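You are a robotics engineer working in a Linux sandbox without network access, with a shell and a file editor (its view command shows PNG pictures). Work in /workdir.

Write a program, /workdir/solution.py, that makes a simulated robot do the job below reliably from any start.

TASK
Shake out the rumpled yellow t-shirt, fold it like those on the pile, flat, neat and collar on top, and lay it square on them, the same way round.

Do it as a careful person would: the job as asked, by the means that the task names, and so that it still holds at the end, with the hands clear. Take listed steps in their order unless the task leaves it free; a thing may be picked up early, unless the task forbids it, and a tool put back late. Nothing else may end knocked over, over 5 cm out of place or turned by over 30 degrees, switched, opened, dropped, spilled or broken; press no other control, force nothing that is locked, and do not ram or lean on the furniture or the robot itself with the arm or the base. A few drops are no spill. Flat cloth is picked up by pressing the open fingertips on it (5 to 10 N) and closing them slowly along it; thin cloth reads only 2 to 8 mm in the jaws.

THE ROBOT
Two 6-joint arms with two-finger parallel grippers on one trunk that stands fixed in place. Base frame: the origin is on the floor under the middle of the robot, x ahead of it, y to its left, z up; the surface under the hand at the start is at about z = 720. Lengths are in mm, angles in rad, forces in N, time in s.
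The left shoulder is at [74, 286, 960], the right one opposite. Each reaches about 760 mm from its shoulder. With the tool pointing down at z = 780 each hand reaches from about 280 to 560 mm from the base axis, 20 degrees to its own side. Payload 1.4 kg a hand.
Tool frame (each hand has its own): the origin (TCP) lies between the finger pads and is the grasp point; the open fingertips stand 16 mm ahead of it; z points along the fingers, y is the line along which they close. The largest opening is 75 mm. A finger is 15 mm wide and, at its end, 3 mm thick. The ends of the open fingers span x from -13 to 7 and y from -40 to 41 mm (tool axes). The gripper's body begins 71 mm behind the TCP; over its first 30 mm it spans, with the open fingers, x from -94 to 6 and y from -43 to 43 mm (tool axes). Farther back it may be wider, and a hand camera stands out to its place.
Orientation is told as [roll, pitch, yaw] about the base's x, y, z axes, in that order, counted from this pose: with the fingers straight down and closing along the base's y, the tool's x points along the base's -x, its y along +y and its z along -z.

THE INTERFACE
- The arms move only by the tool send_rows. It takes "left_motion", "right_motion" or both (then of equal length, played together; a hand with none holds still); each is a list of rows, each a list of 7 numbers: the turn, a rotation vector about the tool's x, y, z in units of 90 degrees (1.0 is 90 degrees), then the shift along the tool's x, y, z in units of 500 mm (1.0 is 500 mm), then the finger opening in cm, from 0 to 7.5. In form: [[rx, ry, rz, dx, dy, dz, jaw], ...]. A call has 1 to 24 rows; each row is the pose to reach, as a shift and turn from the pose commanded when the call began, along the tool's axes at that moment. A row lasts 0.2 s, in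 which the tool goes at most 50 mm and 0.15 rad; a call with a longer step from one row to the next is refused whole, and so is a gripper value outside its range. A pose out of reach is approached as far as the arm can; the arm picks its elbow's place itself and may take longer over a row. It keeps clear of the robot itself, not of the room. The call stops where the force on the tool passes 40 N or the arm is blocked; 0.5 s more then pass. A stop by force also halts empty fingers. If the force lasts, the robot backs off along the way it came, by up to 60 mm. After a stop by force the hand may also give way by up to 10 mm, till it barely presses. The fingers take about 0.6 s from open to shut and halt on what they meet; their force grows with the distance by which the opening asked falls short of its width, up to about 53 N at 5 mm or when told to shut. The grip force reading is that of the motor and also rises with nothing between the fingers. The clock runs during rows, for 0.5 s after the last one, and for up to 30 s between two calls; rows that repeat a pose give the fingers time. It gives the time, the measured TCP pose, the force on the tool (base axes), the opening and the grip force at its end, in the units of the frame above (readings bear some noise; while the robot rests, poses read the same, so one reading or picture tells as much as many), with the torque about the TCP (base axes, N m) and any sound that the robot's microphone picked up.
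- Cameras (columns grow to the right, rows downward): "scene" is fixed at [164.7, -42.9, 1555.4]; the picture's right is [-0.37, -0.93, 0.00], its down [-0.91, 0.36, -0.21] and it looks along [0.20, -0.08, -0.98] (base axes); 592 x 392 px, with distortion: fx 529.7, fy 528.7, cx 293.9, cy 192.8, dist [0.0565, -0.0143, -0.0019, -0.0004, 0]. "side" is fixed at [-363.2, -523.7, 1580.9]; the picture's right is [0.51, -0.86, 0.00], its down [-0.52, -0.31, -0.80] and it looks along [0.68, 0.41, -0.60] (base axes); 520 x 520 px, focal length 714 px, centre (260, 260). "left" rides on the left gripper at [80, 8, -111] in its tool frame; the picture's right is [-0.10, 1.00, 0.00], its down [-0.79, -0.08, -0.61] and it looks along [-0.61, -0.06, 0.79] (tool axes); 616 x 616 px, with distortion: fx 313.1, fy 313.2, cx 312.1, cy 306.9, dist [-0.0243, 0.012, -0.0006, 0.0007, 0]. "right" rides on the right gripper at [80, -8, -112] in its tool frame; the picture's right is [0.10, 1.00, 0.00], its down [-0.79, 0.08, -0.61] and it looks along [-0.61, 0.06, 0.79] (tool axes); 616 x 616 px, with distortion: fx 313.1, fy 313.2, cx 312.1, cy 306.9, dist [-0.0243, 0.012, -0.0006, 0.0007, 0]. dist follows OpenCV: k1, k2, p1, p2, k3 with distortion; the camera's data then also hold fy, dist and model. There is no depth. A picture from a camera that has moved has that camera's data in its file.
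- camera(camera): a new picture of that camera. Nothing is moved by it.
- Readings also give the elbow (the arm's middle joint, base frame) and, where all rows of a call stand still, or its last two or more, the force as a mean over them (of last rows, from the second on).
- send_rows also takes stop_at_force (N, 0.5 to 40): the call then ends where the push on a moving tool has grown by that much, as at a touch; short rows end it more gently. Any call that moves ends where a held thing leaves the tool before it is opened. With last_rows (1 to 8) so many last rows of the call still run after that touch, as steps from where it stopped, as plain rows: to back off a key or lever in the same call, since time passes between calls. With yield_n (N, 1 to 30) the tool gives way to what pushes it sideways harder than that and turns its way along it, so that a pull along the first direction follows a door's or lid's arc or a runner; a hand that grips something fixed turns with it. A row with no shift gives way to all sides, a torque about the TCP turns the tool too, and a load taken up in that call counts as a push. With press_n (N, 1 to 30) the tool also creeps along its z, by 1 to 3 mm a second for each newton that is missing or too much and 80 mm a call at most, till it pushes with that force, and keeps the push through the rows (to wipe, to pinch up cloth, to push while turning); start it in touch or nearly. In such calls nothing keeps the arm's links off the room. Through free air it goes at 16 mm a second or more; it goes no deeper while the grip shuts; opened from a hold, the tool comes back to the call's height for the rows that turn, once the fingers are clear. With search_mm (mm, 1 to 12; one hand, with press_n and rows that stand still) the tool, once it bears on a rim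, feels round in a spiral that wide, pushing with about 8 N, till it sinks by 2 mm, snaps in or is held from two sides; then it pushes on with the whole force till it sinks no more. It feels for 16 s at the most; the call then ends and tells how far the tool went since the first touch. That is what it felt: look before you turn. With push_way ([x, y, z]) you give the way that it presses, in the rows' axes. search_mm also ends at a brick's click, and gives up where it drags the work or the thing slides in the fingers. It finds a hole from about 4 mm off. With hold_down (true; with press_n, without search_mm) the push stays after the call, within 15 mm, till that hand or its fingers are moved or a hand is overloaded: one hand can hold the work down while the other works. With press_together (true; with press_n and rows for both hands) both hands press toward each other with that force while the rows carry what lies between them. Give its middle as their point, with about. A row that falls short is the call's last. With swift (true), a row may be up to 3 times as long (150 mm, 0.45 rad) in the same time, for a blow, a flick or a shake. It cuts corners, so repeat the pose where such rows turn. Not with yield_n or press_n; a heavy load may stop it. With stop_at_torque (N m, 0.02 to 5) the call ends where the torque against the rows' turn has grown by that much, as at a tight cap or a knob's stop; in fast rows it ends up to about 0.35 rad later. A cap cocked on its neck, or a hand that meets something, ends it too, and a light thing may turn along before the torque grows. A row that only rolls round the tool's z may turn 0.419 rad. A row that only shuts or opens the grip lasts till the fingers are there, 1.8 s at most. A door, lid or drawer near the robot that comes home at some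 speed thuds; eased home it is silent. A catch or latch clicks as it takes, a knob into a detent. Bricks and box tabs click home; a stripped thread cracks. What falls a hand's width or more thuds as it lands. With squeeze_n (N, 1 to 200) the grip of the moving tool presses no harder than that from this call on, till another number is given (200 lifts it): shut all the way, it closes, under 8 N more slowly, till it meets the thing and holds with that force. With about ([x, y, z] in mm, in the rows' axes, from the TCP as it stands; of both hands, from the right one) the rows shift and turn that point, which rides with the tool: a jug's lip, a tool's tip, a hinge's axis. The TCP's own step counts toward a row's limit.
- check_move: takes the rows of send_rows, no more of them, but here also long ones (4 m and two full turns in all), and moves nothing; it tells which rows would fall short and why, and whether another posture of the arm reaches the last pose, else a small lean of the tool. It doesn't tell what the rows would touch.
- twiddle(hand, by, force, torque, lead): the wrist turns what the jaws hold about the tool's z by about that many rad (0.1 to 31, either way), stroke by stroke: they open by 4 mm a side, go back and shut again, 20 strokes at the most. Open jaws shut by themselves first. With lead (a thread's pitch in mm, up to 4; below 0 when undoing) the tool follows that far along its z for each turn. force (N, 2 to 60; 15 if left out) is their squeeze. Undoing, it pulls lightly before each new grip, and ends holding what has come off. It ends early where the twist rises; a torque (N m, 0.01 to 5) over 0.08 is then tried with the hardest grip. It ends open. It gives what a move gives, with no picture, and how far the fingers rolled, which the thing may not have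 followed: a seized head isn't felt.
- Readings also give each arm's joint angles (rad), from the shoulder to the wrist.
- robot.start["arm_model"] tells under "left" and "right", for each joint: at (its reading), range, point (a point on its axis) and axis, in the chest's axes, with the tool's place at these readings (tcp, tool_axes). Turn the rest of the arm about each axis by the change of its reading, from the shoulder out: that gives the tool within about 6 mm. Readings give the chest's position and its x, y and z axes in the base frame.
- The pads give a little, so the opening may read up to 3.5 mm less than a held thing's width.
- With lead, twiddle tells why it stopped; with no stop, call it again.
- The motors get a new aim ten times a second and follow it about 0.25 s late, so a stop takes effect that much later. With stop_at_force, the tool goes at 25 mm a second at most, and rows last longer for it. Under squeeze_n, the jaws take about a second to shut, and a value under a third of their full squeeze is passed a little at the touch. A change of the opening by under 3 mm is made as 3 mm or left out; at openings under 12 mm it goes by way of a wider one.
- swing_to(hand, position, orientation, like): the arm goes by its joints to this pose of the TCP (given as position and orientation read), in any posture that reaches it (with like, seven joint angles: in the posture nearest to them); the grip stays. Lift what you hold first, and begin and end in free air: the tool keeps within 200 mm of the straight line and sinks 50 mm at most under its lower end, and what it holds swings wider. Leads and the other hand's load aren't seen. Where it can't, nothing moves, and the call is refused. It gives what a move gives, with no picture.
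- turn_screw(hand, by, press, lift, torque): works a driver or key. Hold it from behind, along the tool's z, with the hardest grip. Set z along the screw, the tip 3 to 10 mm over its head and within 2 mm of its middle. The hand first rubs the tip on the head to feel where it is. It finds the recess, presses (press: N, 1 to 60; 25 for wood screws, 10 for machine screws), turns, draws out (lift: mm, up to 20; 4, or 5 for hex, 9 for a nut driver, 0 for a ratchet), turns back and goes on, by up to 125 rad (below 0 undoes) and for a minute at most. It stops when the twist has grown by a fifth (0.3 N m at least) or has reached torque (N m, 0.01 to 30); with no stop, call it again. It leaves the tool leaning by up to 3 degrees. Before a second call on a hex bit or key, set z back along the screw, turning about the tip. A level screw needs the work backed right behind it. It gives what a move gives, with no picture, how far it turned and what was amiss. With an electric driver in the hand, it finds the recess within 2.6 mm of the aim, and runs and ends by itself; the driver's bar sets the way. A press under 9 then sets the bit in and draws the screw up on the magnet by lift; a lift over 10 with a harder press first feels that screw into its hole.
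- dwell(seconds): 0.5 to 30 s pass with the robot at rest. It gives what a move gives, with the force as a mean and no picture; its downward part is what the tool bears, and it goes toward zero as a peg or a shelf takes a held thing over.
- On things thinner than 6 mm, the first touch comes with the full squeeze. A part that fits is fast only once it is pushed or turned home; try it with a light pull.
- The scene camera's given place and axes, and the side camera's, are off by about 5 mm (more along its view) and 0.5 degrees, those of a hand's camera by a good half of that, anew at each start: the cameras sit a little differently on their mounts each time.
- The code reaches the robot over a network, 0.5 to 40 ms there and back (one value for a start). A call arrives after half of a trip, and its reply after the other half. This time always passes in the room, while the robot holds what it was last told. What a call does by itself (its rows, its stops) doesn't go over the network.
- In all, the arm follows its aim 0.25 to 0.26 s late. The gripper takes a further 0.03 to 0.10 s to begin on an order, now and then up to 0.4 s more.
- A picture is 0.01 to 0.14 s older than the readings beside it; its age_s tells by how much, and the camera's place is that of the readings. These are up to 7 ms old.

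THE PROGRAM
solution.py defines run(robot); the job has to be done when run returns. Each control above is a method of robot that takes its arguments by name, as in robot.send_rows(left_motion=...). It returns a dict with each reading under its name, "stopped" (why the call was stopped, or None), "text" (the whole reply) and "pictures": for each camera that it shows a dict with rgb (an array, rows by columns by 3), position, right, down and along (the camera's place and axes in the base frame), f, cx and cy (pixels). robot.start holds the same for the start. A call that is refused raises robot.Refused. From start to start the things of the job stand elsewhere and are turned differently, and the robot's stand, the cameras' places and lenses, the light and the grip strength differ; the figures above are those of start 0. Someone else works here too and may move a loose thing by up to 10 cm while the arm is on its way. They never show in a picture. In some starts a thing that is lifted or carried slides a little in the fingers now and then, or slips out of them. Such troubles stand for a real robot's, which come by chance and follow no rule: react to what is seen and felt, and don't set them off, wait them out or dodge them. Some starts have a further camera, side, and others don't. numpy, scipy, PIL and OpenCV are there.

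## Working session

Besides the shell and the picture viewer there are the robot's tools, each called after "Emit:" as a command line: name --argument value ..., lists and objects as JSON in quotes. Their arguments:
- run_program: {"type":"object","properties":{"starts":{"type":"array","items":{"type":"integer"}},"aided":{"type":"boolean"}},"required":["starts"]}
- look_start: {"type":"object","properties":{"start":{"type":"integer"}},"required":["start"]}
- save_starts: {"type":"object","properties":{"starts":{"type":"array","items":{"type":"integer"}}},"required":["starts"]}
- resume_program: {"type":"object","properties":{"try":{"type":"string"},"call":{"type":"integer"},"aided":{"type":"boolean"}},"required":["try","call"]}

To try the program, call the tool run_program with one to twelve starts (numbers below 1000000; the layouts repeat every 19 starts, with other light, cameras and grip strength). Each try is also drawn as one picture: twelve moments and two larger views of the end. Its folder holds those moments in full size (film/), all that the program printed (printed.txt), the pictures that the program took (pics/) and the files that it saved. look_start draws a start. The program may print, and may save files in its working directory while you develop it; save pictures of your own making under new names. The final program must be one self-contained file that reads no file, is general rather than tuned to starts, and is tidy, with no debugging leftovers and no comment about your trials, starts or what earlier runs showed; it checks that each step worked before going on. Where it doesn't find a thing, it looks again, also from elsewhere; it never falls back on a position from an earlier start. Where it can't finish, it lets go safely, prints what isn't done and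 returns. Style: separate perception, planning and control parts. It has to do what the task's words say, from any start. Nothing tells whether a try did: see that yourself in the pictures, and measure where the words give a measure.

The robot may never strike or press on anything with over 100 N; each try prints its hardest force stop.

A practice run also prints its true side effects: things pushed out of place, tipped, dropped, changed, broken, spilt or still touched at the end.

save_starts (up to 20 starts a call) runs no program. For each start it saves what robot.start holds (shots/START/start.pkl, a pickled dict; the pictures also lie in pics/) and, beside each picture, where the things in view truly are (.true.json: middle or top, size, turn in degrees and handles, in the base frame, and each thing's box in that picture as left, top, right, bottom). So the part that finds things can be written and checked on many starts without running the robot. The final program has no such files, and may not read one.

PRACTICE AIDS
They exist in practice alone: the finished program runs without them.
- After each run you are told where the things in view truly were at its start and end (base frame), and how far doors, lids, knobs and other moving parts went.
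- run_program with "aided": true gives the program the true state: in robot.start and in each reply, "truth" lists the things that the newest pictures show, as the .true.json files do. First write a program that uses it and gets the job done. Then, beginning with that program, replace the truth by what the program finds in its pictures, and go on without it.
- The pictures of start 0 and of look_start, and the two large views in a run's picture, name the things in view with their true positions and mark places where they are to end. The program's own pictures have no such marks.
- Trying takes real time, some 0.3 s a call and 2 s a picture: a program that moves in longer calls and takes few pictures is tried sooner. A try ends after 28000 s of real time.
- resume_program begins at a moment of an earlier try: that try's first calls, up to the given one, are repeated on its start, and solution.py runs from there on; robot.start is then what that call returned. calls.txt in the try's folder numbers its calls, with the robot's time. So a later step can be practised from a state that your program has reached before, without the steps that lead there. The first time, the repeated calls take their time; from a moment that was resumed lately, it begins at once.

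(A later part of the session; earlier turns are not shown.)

View /workdir/m1.png

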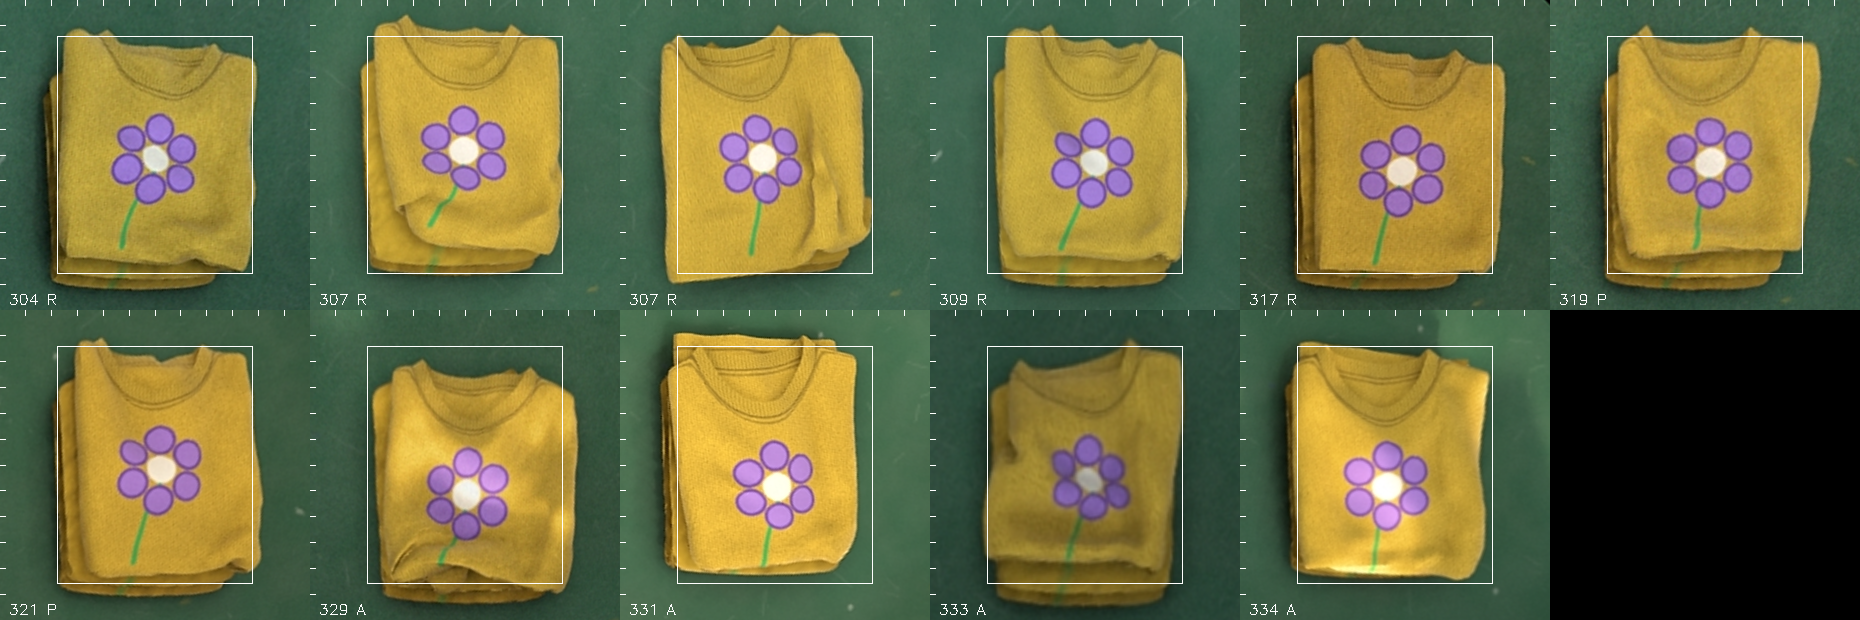

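```bash
cd /workdir/src; wc -l *.py; cat a_head.py b_see.py
```

```text
   71 a_head.py
  259 b_see.py
  110 c_reach.py
  166 d_arms.py
  395 e_job.py
   50 fake.py
   21 v1.py
   92 v2.py
   24 x1.py
   51 x2.py
   19 x3.py
   15 x4.py
   27 x5.py
   87 z_dev.py
 1387 total
"""Fold the yellow t-shirt like those on the pile and lay it square on them.

The shirt is spread front up, collar away from the robot. It is lifted by its
half line, shaken out and laid down with the hem half under. The pile is slid
within reach of both hands, and the shirt is lifted by its right fold line and
laid to and fro on the pile, which turns both sides under. If it does not lie
neatly, it is taken off and folded anew. At last the pile is slid back.

Lengths are in mm and angles in degrees unless noted. On the shirt, u runs from
the hem to the collar and v from the centre line to the left.
"""
import contextlib
import itertools

import cv2
import numpy as np
from scipy import ndimage, optimize
from scipy.spatial.transform import Rotation

TABLE_Z = 720
HANDS = ("left", "right")
SIDE = {"left": 1, "right": -1}

# The garment's pattern in (u, v), and the pile of two folded ones.
HALF_BODY = [(0, 166.5), (257, 167), (408, 145), (440, 63), (451, 55), (437, 20)]
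BODY = np.array(HALF_BODY + [(u, -v) for u, v in reversed(HALF_BODY)])
OUTLINE = np.array([(u, side * v) for side in (1, -1) for u, v in (HALF_BODY[:2] + [(247, 204), (338, 260)] + HALF_BODY[2:])[::side]])
SLEEVE_ROOM = np.array([(190, 140), (190, 300), (480, 300), (480, 120), (410, 120)], float)
FLOWER_U, FLOWER_SPREAD = 306, 21.3
MIDDLE_U, COLLAR_U = 229, 446
PILE_LENGTH, PILE_WIDTH, PILE_HEIGHT = 229, 189, 42
PACKET_HEIGHT = 54
PILE_CORNERS = np.array([(u, side * v, height) for u, v in ((-113, 80), (-106, 86), (86, 94), (103, 55))
                         for side in (1, -1) for height in (8, 36)], float)


class Failed(Exception):
    """A step did not work."""


def heading(yaw):
    return np.array([np.cos(np.radians(yaw)), np.sin(np.radians(yaw))])


def bearing(vector):
    return np.degrees(np.arctan2(vector[1], vector[0]))


def wrapped(angle):
    return (angle + 180) % 360 - 180


class Frame:
    """A place and a direction on the table."""

    def __init__(self, x, y, yaw):
        self.origin, self.yaw = np.array([x, y], float), wrapped(yaw)
        self.axes = np.array([heading(yaw), heading(yaw + 90)])

    def at(self, u, v=0):
        return self.place((u, v))

    def place(self, uv):
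        return self.origin + np.asarray(uv, float) @ self.axes

    def local(self, xy):
        return (np.asarray(xy, float) - self.origin) @ self.axes.T

    def moved(self, u, v=0, turn=0):
        return Frame(*self.at(u, v), self.yaw + turn)


# ---------------------------------------------------------------- perception

CELL = 2.0
MAP_CORNER = np.array([100.0, -720.0])
MAP_XY = MAP_CORNER + CELL * np.stack(np.mgrid[:400, :720], -1)


def project(picture, points):
    """Pixel places of points in the base frame; -10 where the camera cannot see them."""
    rays = points - np.asarray(picture["position"])
    depth = np.maximum(rays @ picture["along"], 1e-3)
    x, y = rays @ picture["right"] / depth, rays @ picture["down"] / depth
    k1, k2, p1, p2, k3 = picture.get("dist", np.zeros(5))
    r2 = x * x + y * y
    radial = 1 + k1 * r2 + k2 * r2 ** 2 + k3 * r2 ** 3
    column = (x * radial + 2 * p1 * x * y + p2 * (r2 + 2 * x * x)) * picture["f"] + picture["cx"]
    row = (y * radial + 2 * p2 * x * y + p1 * (r2 + 2 * y * y)) * picture.get("fy", picture["f"]) + picture["cy"]
    return np.where((r2 < 2.2)[..., None], np.stack([column, row], -1), -10).astype(np.float32)


def opened(mask, size):
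    return ndimage.binary_opening(mask, np.ones((size, size)))


def raster(polygon):
    """The map cells inside a polygon on the table."""
    cells = np.round((polygon - MAP_CORNER)[:, ::-1] / CELL * 16).astype(np.int32)
    return cv2.fillPoly(np.zeros(MAP_XY.shape[:2], np.uint8), [cells], 1, shift=4) > 0


class TopView:
    """A picture drawn onto the table's plane and sorted into shirt cloth, flower print and bare table.

    In the first clear_rows of the picture, no part of the robot can hide the cloth.
    """

    def __init__(self, picture, clear_rows=0):
        self.eye = np.asarray(picture["position"], float)
        pixels = project(picture, np.dstack([MAP_XY, np.full(MAP_XY.shape[:2], TABLE_Z + 3.0)]))
        smooth = cv2.GaussianBlur(picture["rgb"].astype(np.float32), (0, 0), 0.7)
        self.rgb = cv2.remap(smooth, pixels[..., 0], pixels[..., 1], cv2.INTER_LINEAR)
        r, g, b = self.rgb.transpose(2, 0, 1)
        yellow = (r > 0.93 * g) & (g > 0.55 * r) & ((g - b > 0.36 * g + 6) | ((g > 240) & (g - b > 22)))
        yellow = opened(yellow, 3)
        purple = opened((b > 1.15 * g + 8) & (r > 1.04 * g + 3), 2)
        self.flower = purple & (ndimage.distance_transform_edt(~yellow) * CELL < 45)
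        self.cloth = ndimage.binary_fill_holes(ndimage.binary_closing(yellow | self.flower, iterations=2))
        self.table = opened((g > 1.14 * r + 3) & (g > 0.95 * b), 2) & ~self.cloth
        clear = (pixels > 2).all(-1) & (pixels[..., 0] < smooth.shape[1] - 3) & (pixels[..., 1] < clear_rows)
        self.bare = self.table | (clear & ~self.cloth)
        self.patches, count = ndimage.label(opened(self.cloth, 5))
        self.areas = np.bincount(self.patches.ravel(), minlength=count + 1) * CELL ** 2
        self.areas[0] = 0

    def apparent(self, xy, height):
        """Where a point this high over the table shows on the map."""
        return self.eye[:2] + (xy - self.eye[:2]) / (1 - height / (self.eye[2] - TABLE_Z))

    def points(self, mask, height=0):
        """The places of the masked cells, taken to be this high over the table."""
        return self.eye[:2] + (MAP_XY[mask] - self.eye[:2]) * (1 - height / (self.eye[2] - TABLE_Z))

    def large_patches(self):
        return [self.patches == label for label in np.nonzero(self.areas > 4000)[0]]

    def patch_near(self, xy):
        patches = self.large_patches()
        if not patches:
            raise Failed("no yellow cloth is in view")
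        return min(patches, key=lambda patch: np.linalg.norm(MAP_XY[patch] - xy, axis=1).min())

    def fit(self, cloth, shape, guess, steps, penalty=lambda p: 0, rim=0.0):
        """The parameters at which shape(parameters) has most cloth inside its edge and most table outside."""
        signs = self.bare.astype(np.float32) - cloth

        def cost(parameters):
            polygon = shape(parameters)
            wider = polygon + rim * (polygon - polygon.mean(0))
            return 2 * signs[raster(polygon)].sum() - signs[raster(wider)].sum() + penalty(parameters)

        for scale in (1, 0.4, 0.4):
            simplex = np.vstack([guess, guess + scale * np.diag(steps)])
            guess = optimize.minimize(cost, guess, method="Nelder-Mead",
                                      options=dict(initial_simplex=simplex, xatol=0.3, fatol=2, maxfev=300)).x
        return guess

    def misfit(self, cloth, polygon):
        """The share of a polygon's area on which the picture disagrees with it."""
        inside = raster(polygon)
        wrong = opened(inside & self.bare, 3).sum() + opened(cloth & ~inside, 3).sum()
        return wrong / inside.sum()


def convex(points):
    return cv2.convexHull(points.astype(np.float32))[:, 0].astype(float)


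def silhouette(view, pile, corners=PILE_CORNERS):
    return convex(view.apparent(pile.place(corners[:, :2]), corners[:, 2:]))


def cloth_beside(view, pile):
    """The largest piece of cloth that is not part of the pile, or None."""
    gap = ndimage.distance_transform_edt(~raster(silhouette(view, pile))) * CELL
    pieces = [patch & (gap > 25) if (patch & (gap == 0)).sum() > 200 else patch for patch in view.large_patches()]
    labels, _ = ndimage.label(opened(np.any(pieces + [gap < 0], 0), 5))
    areas = np.bincount(labels.ravel())[1:] * CELL ** 2
    return labels == 1 + areas.argmax() if areas.max(initial=0) > 8000 else None


def fit_pile(view, cloth, corners=PILE_CORNERS, expected=None):
    """The frame of the pile's middle, the misfit, and the share of the pile that is in view."""
    def shape(p):
        return silhouette(view, Frame(*p), corners)

    guess = np.r_[view.points(cloth, PILE_HEIGHT / 2).mean(0), 0] if expected is None else np.r_[expected.origin, expected.yaw]
    best = view.fit(cloth, shape, guess, (25, 25, 10), rim=0.3)
    inside = raster(shape(best))
    near = ndimage.binary_dilation(inside, iterations=12)
    return Frame(*best), view.misfit(cloth & near, shape(best)), (inside & cloth).sum() / inside.sum()


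def flower_place(view, cloth, height=3):
    """The middle of the flower print, or None if too little of it shows."""
    petals = view.flower & cloth
    return view.points(petals, height).mean(0) if petals.sum() * CELL ** 2 > 1000 else None


class Lie:
    """How the shirt's body lies, front up: spread out, or with its hem half turned under."""

    def __init__(self, view, cloth, flower, halved):
        def frame(p):
            return Frame(*p[:3]).moved(-FLOWER_U)

        def shape(p):
            return view.apparent(frame(p).place(np.maximum(BODY, (p[3] * halved, -np.inf))), 6 * halved)

        guess = np.r_[flower, 0 if halved else bearing(flower - view.points(cloth).mean(0)), 205]
        best = view.fit(cloth, shape, guess, (12, 12, 8, 15), lambda p: 2 * np.sum((p[:2] - flower) ** 2))
        self.halved, self.frame, self.near_edge = halved, frame(best), best[3] * halved
        sleeves = np.any([raster(self.frame.place(SLEEVE_ROOM * (1, side))) for side in (1, -1)], 0)
        self.misfit, self.flower = view.misfit(cloth & ~sleeves, shape(best)), self.frame.local(flower)


def read_lie(view, cloth):
    """The stage of folding that explains the picture, or None if the shirt is rumpled."""
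    flower = flower_place(view, cloth, 8)
    if flower is None:
        return None
    lies = [Lie(view, cloth, flower, halved) for halved in (False, True)]
    lies = [lie for lie in lies if lie.misfit < 0.08 and (not lie.halved or 170 < lie.near_edge < 240)]
    return min(lies, key=lambda lie: lie.misfit, default=None)


def fit_outline(view, cloth):
    """The frame in which the open shirt's outline covers the cloth best, the misfit, and 1 if the front is up, else -1."""
    middle, flower = MAP_XY[cloth].mean(0), flower_place(view, cloth, 8)

    def frame(p):
        return Frame(*p).moved(-MIDDLE_U)

    def shape(p):
        return frame(p).place(OUTLINE)

    def off_flower(p):
        return 0 if flower is None else np.sum((frame(p).at(FLOWER_U) - flower) ** 2)

    def rank(p):
        return view.misfit(cloth, shape(p)) + off_flower(p) / 40000

    guesses = sorted((np.r_[middle, yaw] for yaw in range(0, 360, 15)), key=rank)[:4]
    best = min((view.fit(cloth, shape, guess, (25, 25, 10), off_flower) for guess in guesses), key=rank)
    return frame(best), rank(best), -1 if flower is None else 1


def corners_of(cloth):
    """Places just inside the corners of the cloth's outline, each with how pointed the corner is (0 to 1)."""
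    points, corners = MAP_XY[cloth], []
    for tip in cv2.approxPolyDP(convex(points).astype(np.float32), 10, True)[:, 0]:
        distance = np.linalg.norm(points - tip, axis=1)
        corners.append((points[distance < 48].mean(0), 1 - (distance < 90).sum() * CELL ** 2 / (np.pi * 90 ** 2 / 2)))
    return corners


def nearest_on(cloth, xy):
    """The nearest place that is well inside the cloth."""
    inner = MAP_XY[ndimage.distance_transform_edt(cloth) * CELL > 22]
    return inner[np.linalg.norm(inner - xy, axis=1).argmin()]


def roughness(view, area):
    """How steeply the shade of the plain cloth changes in an area, in percent to the mm; creases raise it."""
    r, g, b = view.rgb.transpose(2, 0, 1) + 5
    plain = (r / g > np.median((r / g)[area]) - 0.12) & (b / g < np.median((b / g)[area]) + 0.13) & view.cloth
    slope = ndimage.gaussian_gradient_magnitude(np.log(r + g + 10), 1.0) / CELL * 100
    slope = slope[area & ndimage.binary_erosion(plain, iterations=3)]
    return np.percentile(slope, 90) if len(slope) else np.inf


class Packet:
    """The folded shirt and the pile under it, seen from above. Each of its faults is under 1 if it lies neatly."""

    def __init__(self, view, cloth, yaw):
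        points = view.points(opened(cloth, 3), PACKET_HEIGHT)
        hull = convex(points)
        box = min((Frame(0, 0, yaw + turn) for turn in range(-12, 13)), key=lambda box: np.ptp(box.local(hull), axis=0).prod())
        low, near_low, near_high, high = np.percentile(box.local(points), (0, 3, 97, 100), axis=0)
        size, self.frame = high - low, box.moved(*(low + high) / 2)
        self.corners = np.vstack([PILE_CORNERS, np.insert(self.frame.local(hull), 2, PACKET_HEIGHT, axis=1)])
        self.faults = {"overhang": max(size - (PILE_LENGTH, PILE_WIDTH)) / 20,
                       "something sticks out": max(np.maximum(high - near_high, near_low - low) - 0.03 * size) / 14}
        flower = flower_place(view, cloth, PACKET_HEIGHT + 12)
        if flower is None:
            self.faults["the front is not on top"] = np.inf
            return
        u, v = self.frame.local(flower)
        petals = view.points(view.flower & cloth, PACKET_HEIGHT + 12)
        chest = Frame(*flower, box.yaw).place([(-66, -70), (-66, 76), (54, 76), (54, -70)])
        self.faults["collar off its place"] = max(abs(v) / 18, abs(size[0] / 2 - u - (COLLAR_U - FLOWER_U)) / 22)
        self.faults["bulges"] = (FLOWER_SPREAD - np.sqrt(np.linalg.eigvalsh(np.cov(petals.T))[0])) / 2
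        self.faults["creases"] = roughness(view, raster(view.apparent(chest, PACKET_HEIGHT + 8))) / 1.25


def hand_error(cloth, view, tip, pile):
    """How a hand truly stands against its readings, as (shift, yaw, lean), or None if its camera's view does not tell.

    The shirt's edge in that view is laid on the edge of the cloth that the scene camera showed.
    """
    gaps = CELL * ndimage.gaussian_filter(ndimage.distance_transform_edt(~cloth) - ndimage.distance_transform_edt(cloth) + cloth, 1)
    edge = view.cloth & ~ndimage.binary_erosion(view.cloth) & ndimage.binary_dilation(opened(view.table, 4), iterations=3)
    points = MAP_XY[edge & (np.abs(gaps) < 45)]
    points = points[(np.linalg.norm(points - tip[:2], axis=1) < 300) & (np.abs(pile.local(points)) > (145, 120)).any(1)]
    if len(points) < 100:
        return None
    rays = np.insert(points, 2, TABLE_Z + 3, axis=1) - view.eye

    def misses(error):
        turn = Rotation.from_rotvec(error[3:], degrees=True)
        eye, ways = tip + error[:3] + turn.apply(view.eye - tip), turn.apply(rays)
        landed = eye[:2] + ways[:, :2] * (TABLE_Z + 3 - eye[2]) / ways[:, 2:]
        return ndimage.map_coordinates(gaps, ((landed - MAP_CORNER) / CELL).T, order=1, mode="nearest")

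    def residuals(error, scale):
        return np.r_[scale * np.arctan(misses(error) / scale) * np.sqrt(40 / len(rays)), error / (10, 10, 4, 3, 3, 3)]

    error = np.zeros(6)
    for scale in (20, 5, 2):
        error = optimize.least_squares(residuals, error, args=(scale,)).x
    if np.median(np.abs(misses(error))) > 1.6 or np.abs(error / (35, 35, 20, 10, 10, 10)).max() > 1:
        return None
    return error[:3] * (1, 1, 0), error[5], np.array([error[4], -error[3]])


def has_moved(cloth, now):
    """Whether cloth that was seen before shows as bare table now."""
    return opened(cloth & now.table, 4).sum() > 0.025 * cloth.sum()
```

```bash
cd /workdir/src; cat c_reach.py d_arms.py
```

```text
# ------------------------------------------------------- planning: hand poses
# A hand's pose is told by its fingertips' place, its yaw and its lean, which is
# a vector in degrees that points the way the wrist is tipped from upright.

FINGERS_DOWN = np.diag([-1.0, 1.0, -1.0])
TIP_AHEAD = 16
HAND_HULL = np.array([[100, 0, -112], [100, 0, -150], [-94, 43, -87], [-94, -43, -87],
                      [6, 43, -87], [6, -43, -87], [-90, 0, -200], [0, 0, -200]], float)
LEAN_STEPS = np.array(sorted(np.mgrid[-90:91:2, -90:91:2].reshape(2, -1).T.tolist(), key=lambda l: np.hypot(*l)), float)


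def attitude(yaw, lean):
    lean = np.radians(lean)
    tilt = Rotation.from_rotvec(np.stack([-lean[..., 1], lean[..., 0], 0 * lean[..., 0]], -1))
    return tilt.as_matrix() @ Rotation.from_euler("z", yaw, degrees=True).as_matrix() @ FINGERS_DOWN


def yaw_and_lean(axes):
    up = -axes[:, 2]
    out = np.hypot(*up[:2])
    lean = np.degrees(np.arctan2(out, up[2])) * up[:2] / max(out, 1e-9)
    upright = (attitude(0, lean) @ FINGERS_DOWN).T @ axes @ FINGERS_DOWN
    return bearing(upright[:2, 0]), lean


def arm_margin(hand, tip, axes):
    """How far inside its reach and joint ranges the arm is, and the roll of its wrist (rad)."""
    upper_arm, forearm = 264, 252.2
    x, z = axes[..., :, 0], axes[..., :, 2]
    wrist = tip - 182.3 * z - 44 * x - [60, SIDE[hand] * 300, 960]
    radius = np.hypot(wrist[..., 0], wrist[..., 1])
    outward = wrist * [1, 1, 0] / radius[..., None]
    z_outward = (z * outward).sum(-1)
    pitch = np.arctan2(z_outward, z[..., 2]) % (2 * np.pi)
    out, up = radius - 20 - 74 * np.sin(pitch), wrist[..., 2] - 74 * np.cos(pitch)
    span = np.hypot(out, up)
    elbow = np.arccos(np.clip((span ** 2 - upper_arm ** 2 - forearm ** 2) / (2 * upper_arm * forearm), -1, 1))
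    shoulder = np.arctan2(out, up) - np.arctan2(forearm * np.sin(elbow), upper_arm + forearm * np.cos(elbow))
    bend = pitch - shoulder - elbow - 0.24
    unrolled = outward * np.cos(pitch)[..., None] - np.sin(pitch)[..., None] * [0, 0, 1]
    roll = np.arctan2((np.cross(unrolled, x) * z).sum(-1), (unrolled * x).sum(-1))
    joints = np.minimum.reduce([1.47 - np.abs(bend), 2.75 - elbow, shoulder + 1.45, 1.95 - shoulder,
                                np.hypot(z_outward, z[..., 2]) - 0.2])
    return np.minimum(506 - span, 200 * joints), roll


def pose_margin(hand, tip, axes):
    """Positive where the arm reaches the pose and the hand is clear of the table and the robot's base."""
    hull = tip + np.einsum("...ij,kj->...ki", axes, HAND_HULL)
    clear = np.minimum(hull[..., 2] - TABLE_Z - 18, np.maximum(hull[..., 0] - 167, hull[..., 2] - 885)).min(-1)
    return np.minimum(arm_margin(hand, tip, axes)[0], clear)


def feasible_lean(hand, tip, yaw, lean, level=False):
    """The lean nearest to the wished one that can be reached; with level, both fingertips stay equally high."""
    lean = np.array(lean, float)
    if pose_margin(hand, tip, attitude(yaw, lean)) >= 0:
        return lean
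    leans = lean + (np.outer(sorted(range(-90, 91), key=abs), heading(yaw)) if level else LEAN_STEPS)
    leans = leans[np.hypot(*leans.T) < 85]
    margins = pose_margin(hand, tip, attitude(yaw, leans))
    return leans[np.argmax(np.minimum(margins, 0))]


def tool_pose(hand, tip, yaw, lean):
    """The TCP and the tool's axes, with the roll kept within the wrist's range."""
    axes = attitude(yaw, lean)
    for _ in range(3):
        roll = arm_margin(hand, tip, axes)[1]
        axes = axes @ Rotation.from_euler("z", np.clip(roll, -1.97, 1.97) - roll).as_matrix()
    return tip - TIP_AHEAD * axes[:, 2], axes


def turn_between(first, second):
    return Rotation.from_matrix(second @ first.T).as_rotvec()


def plan_poses(starts, ways, step, level):
    """Tool poses that lead each hand from its (tip, yaw, lean) through its way points, in step with the other."""
    poses = {hand: [] for hand in ways}
    for goals in zip(*ways.values()):
        ends = {hand: (tip, yaw, feasible_lean(hand, tip, yaw, lean, level)) for hand, (tip, yaw, lean) in zip(ways, goals)}
        count = 1
        for hand, end in ends.items():
            shift = np.linalg.norm(tool_pose(hand, *starts[hand])[0] - tool_pose(hand, *end)[0])
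            turn = np.hypot(end[1] - starts[hand][1], np.linalg.norm(end[2] - starts[hand][2]))
            count = max(count, int(np.ceil(max(shift / step, turn / 8))))
        for hand, end in ends.items():
            for share in np.arange(1, count) / count:
                tip, yaw, lean = (a + share * (b - a) for a, b in zip(starts[hand], end))
                poses[hand].append(tool_pose(hand, tip, yaw, feasible_lean(hand, tip, yaw, lean)))
            poses[hand].append(tool_pose(hand, *end))
        starts = ends
    return poses


def subdivided(starts, poses):
    """The same poses, with more put in wherever a step is too long for one row."""
    rows = {hand: [] for hand in poses}
    for goals in zip(*poses.values()):
        steps = {hand: (p - starts[hand][0], turn_between(starts[hand][1], axes)) for hand, (p, axes) in zip(poses, goals)}
        count = max(int(max(np.linalg.norm(shift) / 49.5, np.linalg.norm(turn) / 0.148)) + 1 for shift, turn in steps.values())
        for hand, (shift, turn) in steps.items():
            p, axes = starts[hand]
            rows[hand] += [(p + share * shift, Rotation.from_rotvec(share * turn).as_matrix() @ axes)
                           for share in np.arange(1, count + 1) / count]
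        starts = dict(zip(poses, goals))
    return rows


# ------------------------------------------------------------------- control

CLOTH_WIDTH, TWO_LAYERS = 1.2, 5.7
ROWS_AHEAD_OF_FINGERS = 240
NO_ERROR = (np.zeros(3), 0, np.zeros(2))


def point(xy, height):
    return np.r_[xy, TABLE_Z + height]


class Arms:
    """Both arms: remembers what was commanded and turns planned poses into rows.

    A hand's error is how it truly stands against its readings; it is made up for until the hand lets go or parks.
    """

    def __init__(self, robot):
        self.robot, self.reply = robot, robot.start
        self.command = {hand: self.measured(hand) for hand in HANDS}
        self.jaw = {hand: min(self.width(hand), 75) * (self.width(hand) > 14) for hand in HANDS}
        self.error = {hand: NO_ERROR for hand in HANDS}
        self.holding = set()

    def measured(self, hand):
        axes = Rotation.from_euler("xyz", self.reply[hand + "_orientation"]).as_matrix() @ FINGERS_DOWN
        return np.array(self.reply[hand + "_position"], float), axes

    def width(self, hand):
        return self.reply[hand + "_grip_width"]

    def layers(self, hand):
        """How many layers of the shirt the shut fingers hold; the pads give under the grip's force."""
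        thickness = self.width(hand) + self.reply[hand + "_finger_force"] / 30
        return 0 if self.width(hand) < CLOTH_WIDTH else 1 + (thickness > TWO_LAYERS)

    def state(self, hand):
        """The (tip, yaw, lean) that the hand was sent to."""
        tcp, axes = self.command[hand]
        return [a + b for a, b in zip((tcp + TIP_AHEAD * axes[:, 2], *yaw_and_lean(axes)), self.error[hand])]

    def tip(self, hand):
        """Where the fingertips have got to."""
        tcp, axes = self.measured(hand)
        return tcp + TIP_AHEAD * axes[:, 2] + self.error[hand][0]

    def look(self, camera="scene"):
        return TopView(self.robot.camera(camera=camera)["pictures"][camera], ROWS_AHEAD_OF_FINGERS * (camera in HANDS))

    def rows(self, hand, poses):
        tcp, axes = self.command[hand]
        return [np.r_[Rotation.from_matrix(axes.T @ turned).as_rotvec() / (np.pi / 2),
                      axes.T @ (place - tcp) / 500, self.jaw[hand] / 10].tolist() for place, turned in poses]

    def play(self, poses, **options):
        """Runs through the poses; fails if the arms are stopped, end far off or lose the cloth."""
        poses = subdivided(self.command, poses)
        for first in range(0, len(next(iter(poses.values()))), 24):
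            part = {hand: poses[hand][first:first + 24] for hand in poses}
            self.reply = self.robot.send_rows(**{hand + "_motion": self.rows(hand, part[hand]) for hand in part}, **options)
            lagging = [hand for hand in part if np.linalg.norm(self.measured(hand)[0] - part[hand][-1][0]) > 35]
            for hand in part:
                cut_short = self.reply["stopped"] or "short" in self.reply["text"] or hand in lagging
                self.command[hand] = self.measured(hand) if cut_short else part[hand][-1]
            if any(self.width(hand) < CLOTH_WIDTH / 2 for hand in self.holding):
                raise Failed("the cloth slipped from the fingers")
            if self.reply["stopped"]:
                raise Failed(f"the arms were stopped: {self.reply['stopped']}")
            if lagging and "press_n" not in options:
                raise Failed(f"the {lagging[0]} hand did not get to its place")

    def move(self, ways, step=48, level=False):
        """Leads each hand through its list of (tip, yaw, lean), step mm to the row."""
        def aim(hand, pose):
            return [np.subtract(a, b) for a, b in zip(pose, self.error[hand])]

        self.play(plan_poses({hand: aim(hand, self.state(hand)) for hand in ways},
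                             {hand: [aim(hand, pose) for pose in way] for hand, way in ways.items()}, step, level))

    def shifted(self, hand, *shifts):
        """Way points at these shifts from where the hand is, turned as it is."""
        tip, yaw, lean = self.state(hand)
        return [(tip + shift, yaw, lean) for shift in shifts]

    def set_jaws(self, hands, opening):
        self.jaw.update({hand: opening for hand in hands})
        self.holding -= set(hands)
        self.play({hand: [self.command[hand]] for hand in hands})

    def press(self, hand, force):
        """Lowers the hand until it bears on what is under it."""
        down = (self.command[hand][1].T @ [0, 0, -1]).tolist()
        for _ in range(3):
            self.play({hand: [self.command[hand]] * 4}, press_n=force, push_way=down)
            if self.reply[hand + "_wrist_force"][2] > 0.4 * force:
                return

    def trust_height(self, hand, share=1.0):
        """Takes over a share of the read height, so that the next move makes up for the arm's sag."""
        tcp, axes = self.command[hand]
        self.command[hand] = (tcp + [0, 0, share * (self.measured(hand)[0][2] - tcp[2])], axes)

    def rise(self, hand, height):
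        """Lifts the hand after a press, and takes over the height that the press has left it at."""
        tcp, axes = self.command[hand]
        self.play({hand: [(tcp + [0, 0, height * share], axes) for share in (1 / 3, 2 / 3, 1)]})
        self.trust_height(hand)

    def tension(self):
        """How hard the cloth between the hands pulls them together."""
        return (self.reply["right_wrist_force"][1] - self.reply["left_wrist_force"][1]) / 2

    def hover(self, hand, xy, yaw, lean=(0, 0), opening=50, height=4):
        """Brings the open hand over a place where it is to pinch."""
        self.jaw[hand] = opening
        lean = feasible_lean(hand, point(xy, height), yaw, lean, level=True)
        self.move({hand: [(point(xy, height + 45), yaw, lean)]})

    def pinch(self, hand, xy, yaw, lean=(0, 0), opening=50, height=4, retreat=(0, 0), layers=1):
        """Presses the open fingertips on the cloth, closes them and lifts a little; each new try is further by retreat."""
        for attempt in range(3):
            place = xy + attempt * np.asarray(retreat)
            if self.jaw[hand] != opening or np.linalg.norm(self.state(hand)[0] - point(place, height + 45)) > 3:
                self.hover(hand, place, yaw, lean, opening, height)
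            self.move({hand: [(point(place, height), yaw, lean)]}, step=25, level=True)
            self.press(hand, 10)
            self.set_jaws([hand], 0)
            self.rise(hand, 24)
            if self.layers(hand) >= layers:
                self.holding.add(hand)
                return
            self.set_jaws([hand], opening)
        raise Failed(f"the {hand} hand could not pinch the cloth")

    def let_go(self, hands, way_out):
        """Opens, draws the fingers out of the cloth along way_out and parks."""
        self.set_jaws(hands, 30)
        self.error.update({hand: NO_ERROR for hand in hands})
        out = np.asarray(way_out)
        self.move({hand: self.shifted(hand, np.r_[14 * out, 10], np.r_[18 * out + [0, 8 * SIDE[hand]], 80]) + [parked(hand)]
                   for hand in hands})

    def park(self, hands=HANDS):
        """Takes the hands up and aside, out of the scene camera's view of the work."""
        self.error.update({hand: NO_ERROR for hand in hands})
        away = [hand for hand in hands if np.linalg.norm(self.state(hand)[0] - parked(hand)[0]) > 20]
        if away:
            self.move({hand: self.shifted(hand, [0, 0, max(0, 840 - self.state(hand)[0][2])]) + [parked(hand)] for hand in away})

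    def withdraw(self):
        """Lets go of whatever is held, low over the table, and parks one hand after the other as far as they can go."""
        held, self.holding = [hand for hand in HANDS if hand in self.holding], set()
        with contextlib.suppress(Failed):
            if held:
                self.move({hand: self.shifted(hand, [0, 0, min(0, TABLE_Z + 110 - self.state(hand)[0][2])]) for hand in held}, step=35)
        with contextlib.suppress(Failed):
            self.set_jaws(HANDS, 50)
        for hand in 2 * sorted(HANDS, key=lambda hand: -self.state(hand)[0][0]):
            with contextlib.suppress(Failed):
                self.park([hand])


def parked(hand):
    return np.array([330.0, 420 * SIDE[hand], 885]), 20 * SIDE[hand], (0, 0)
```

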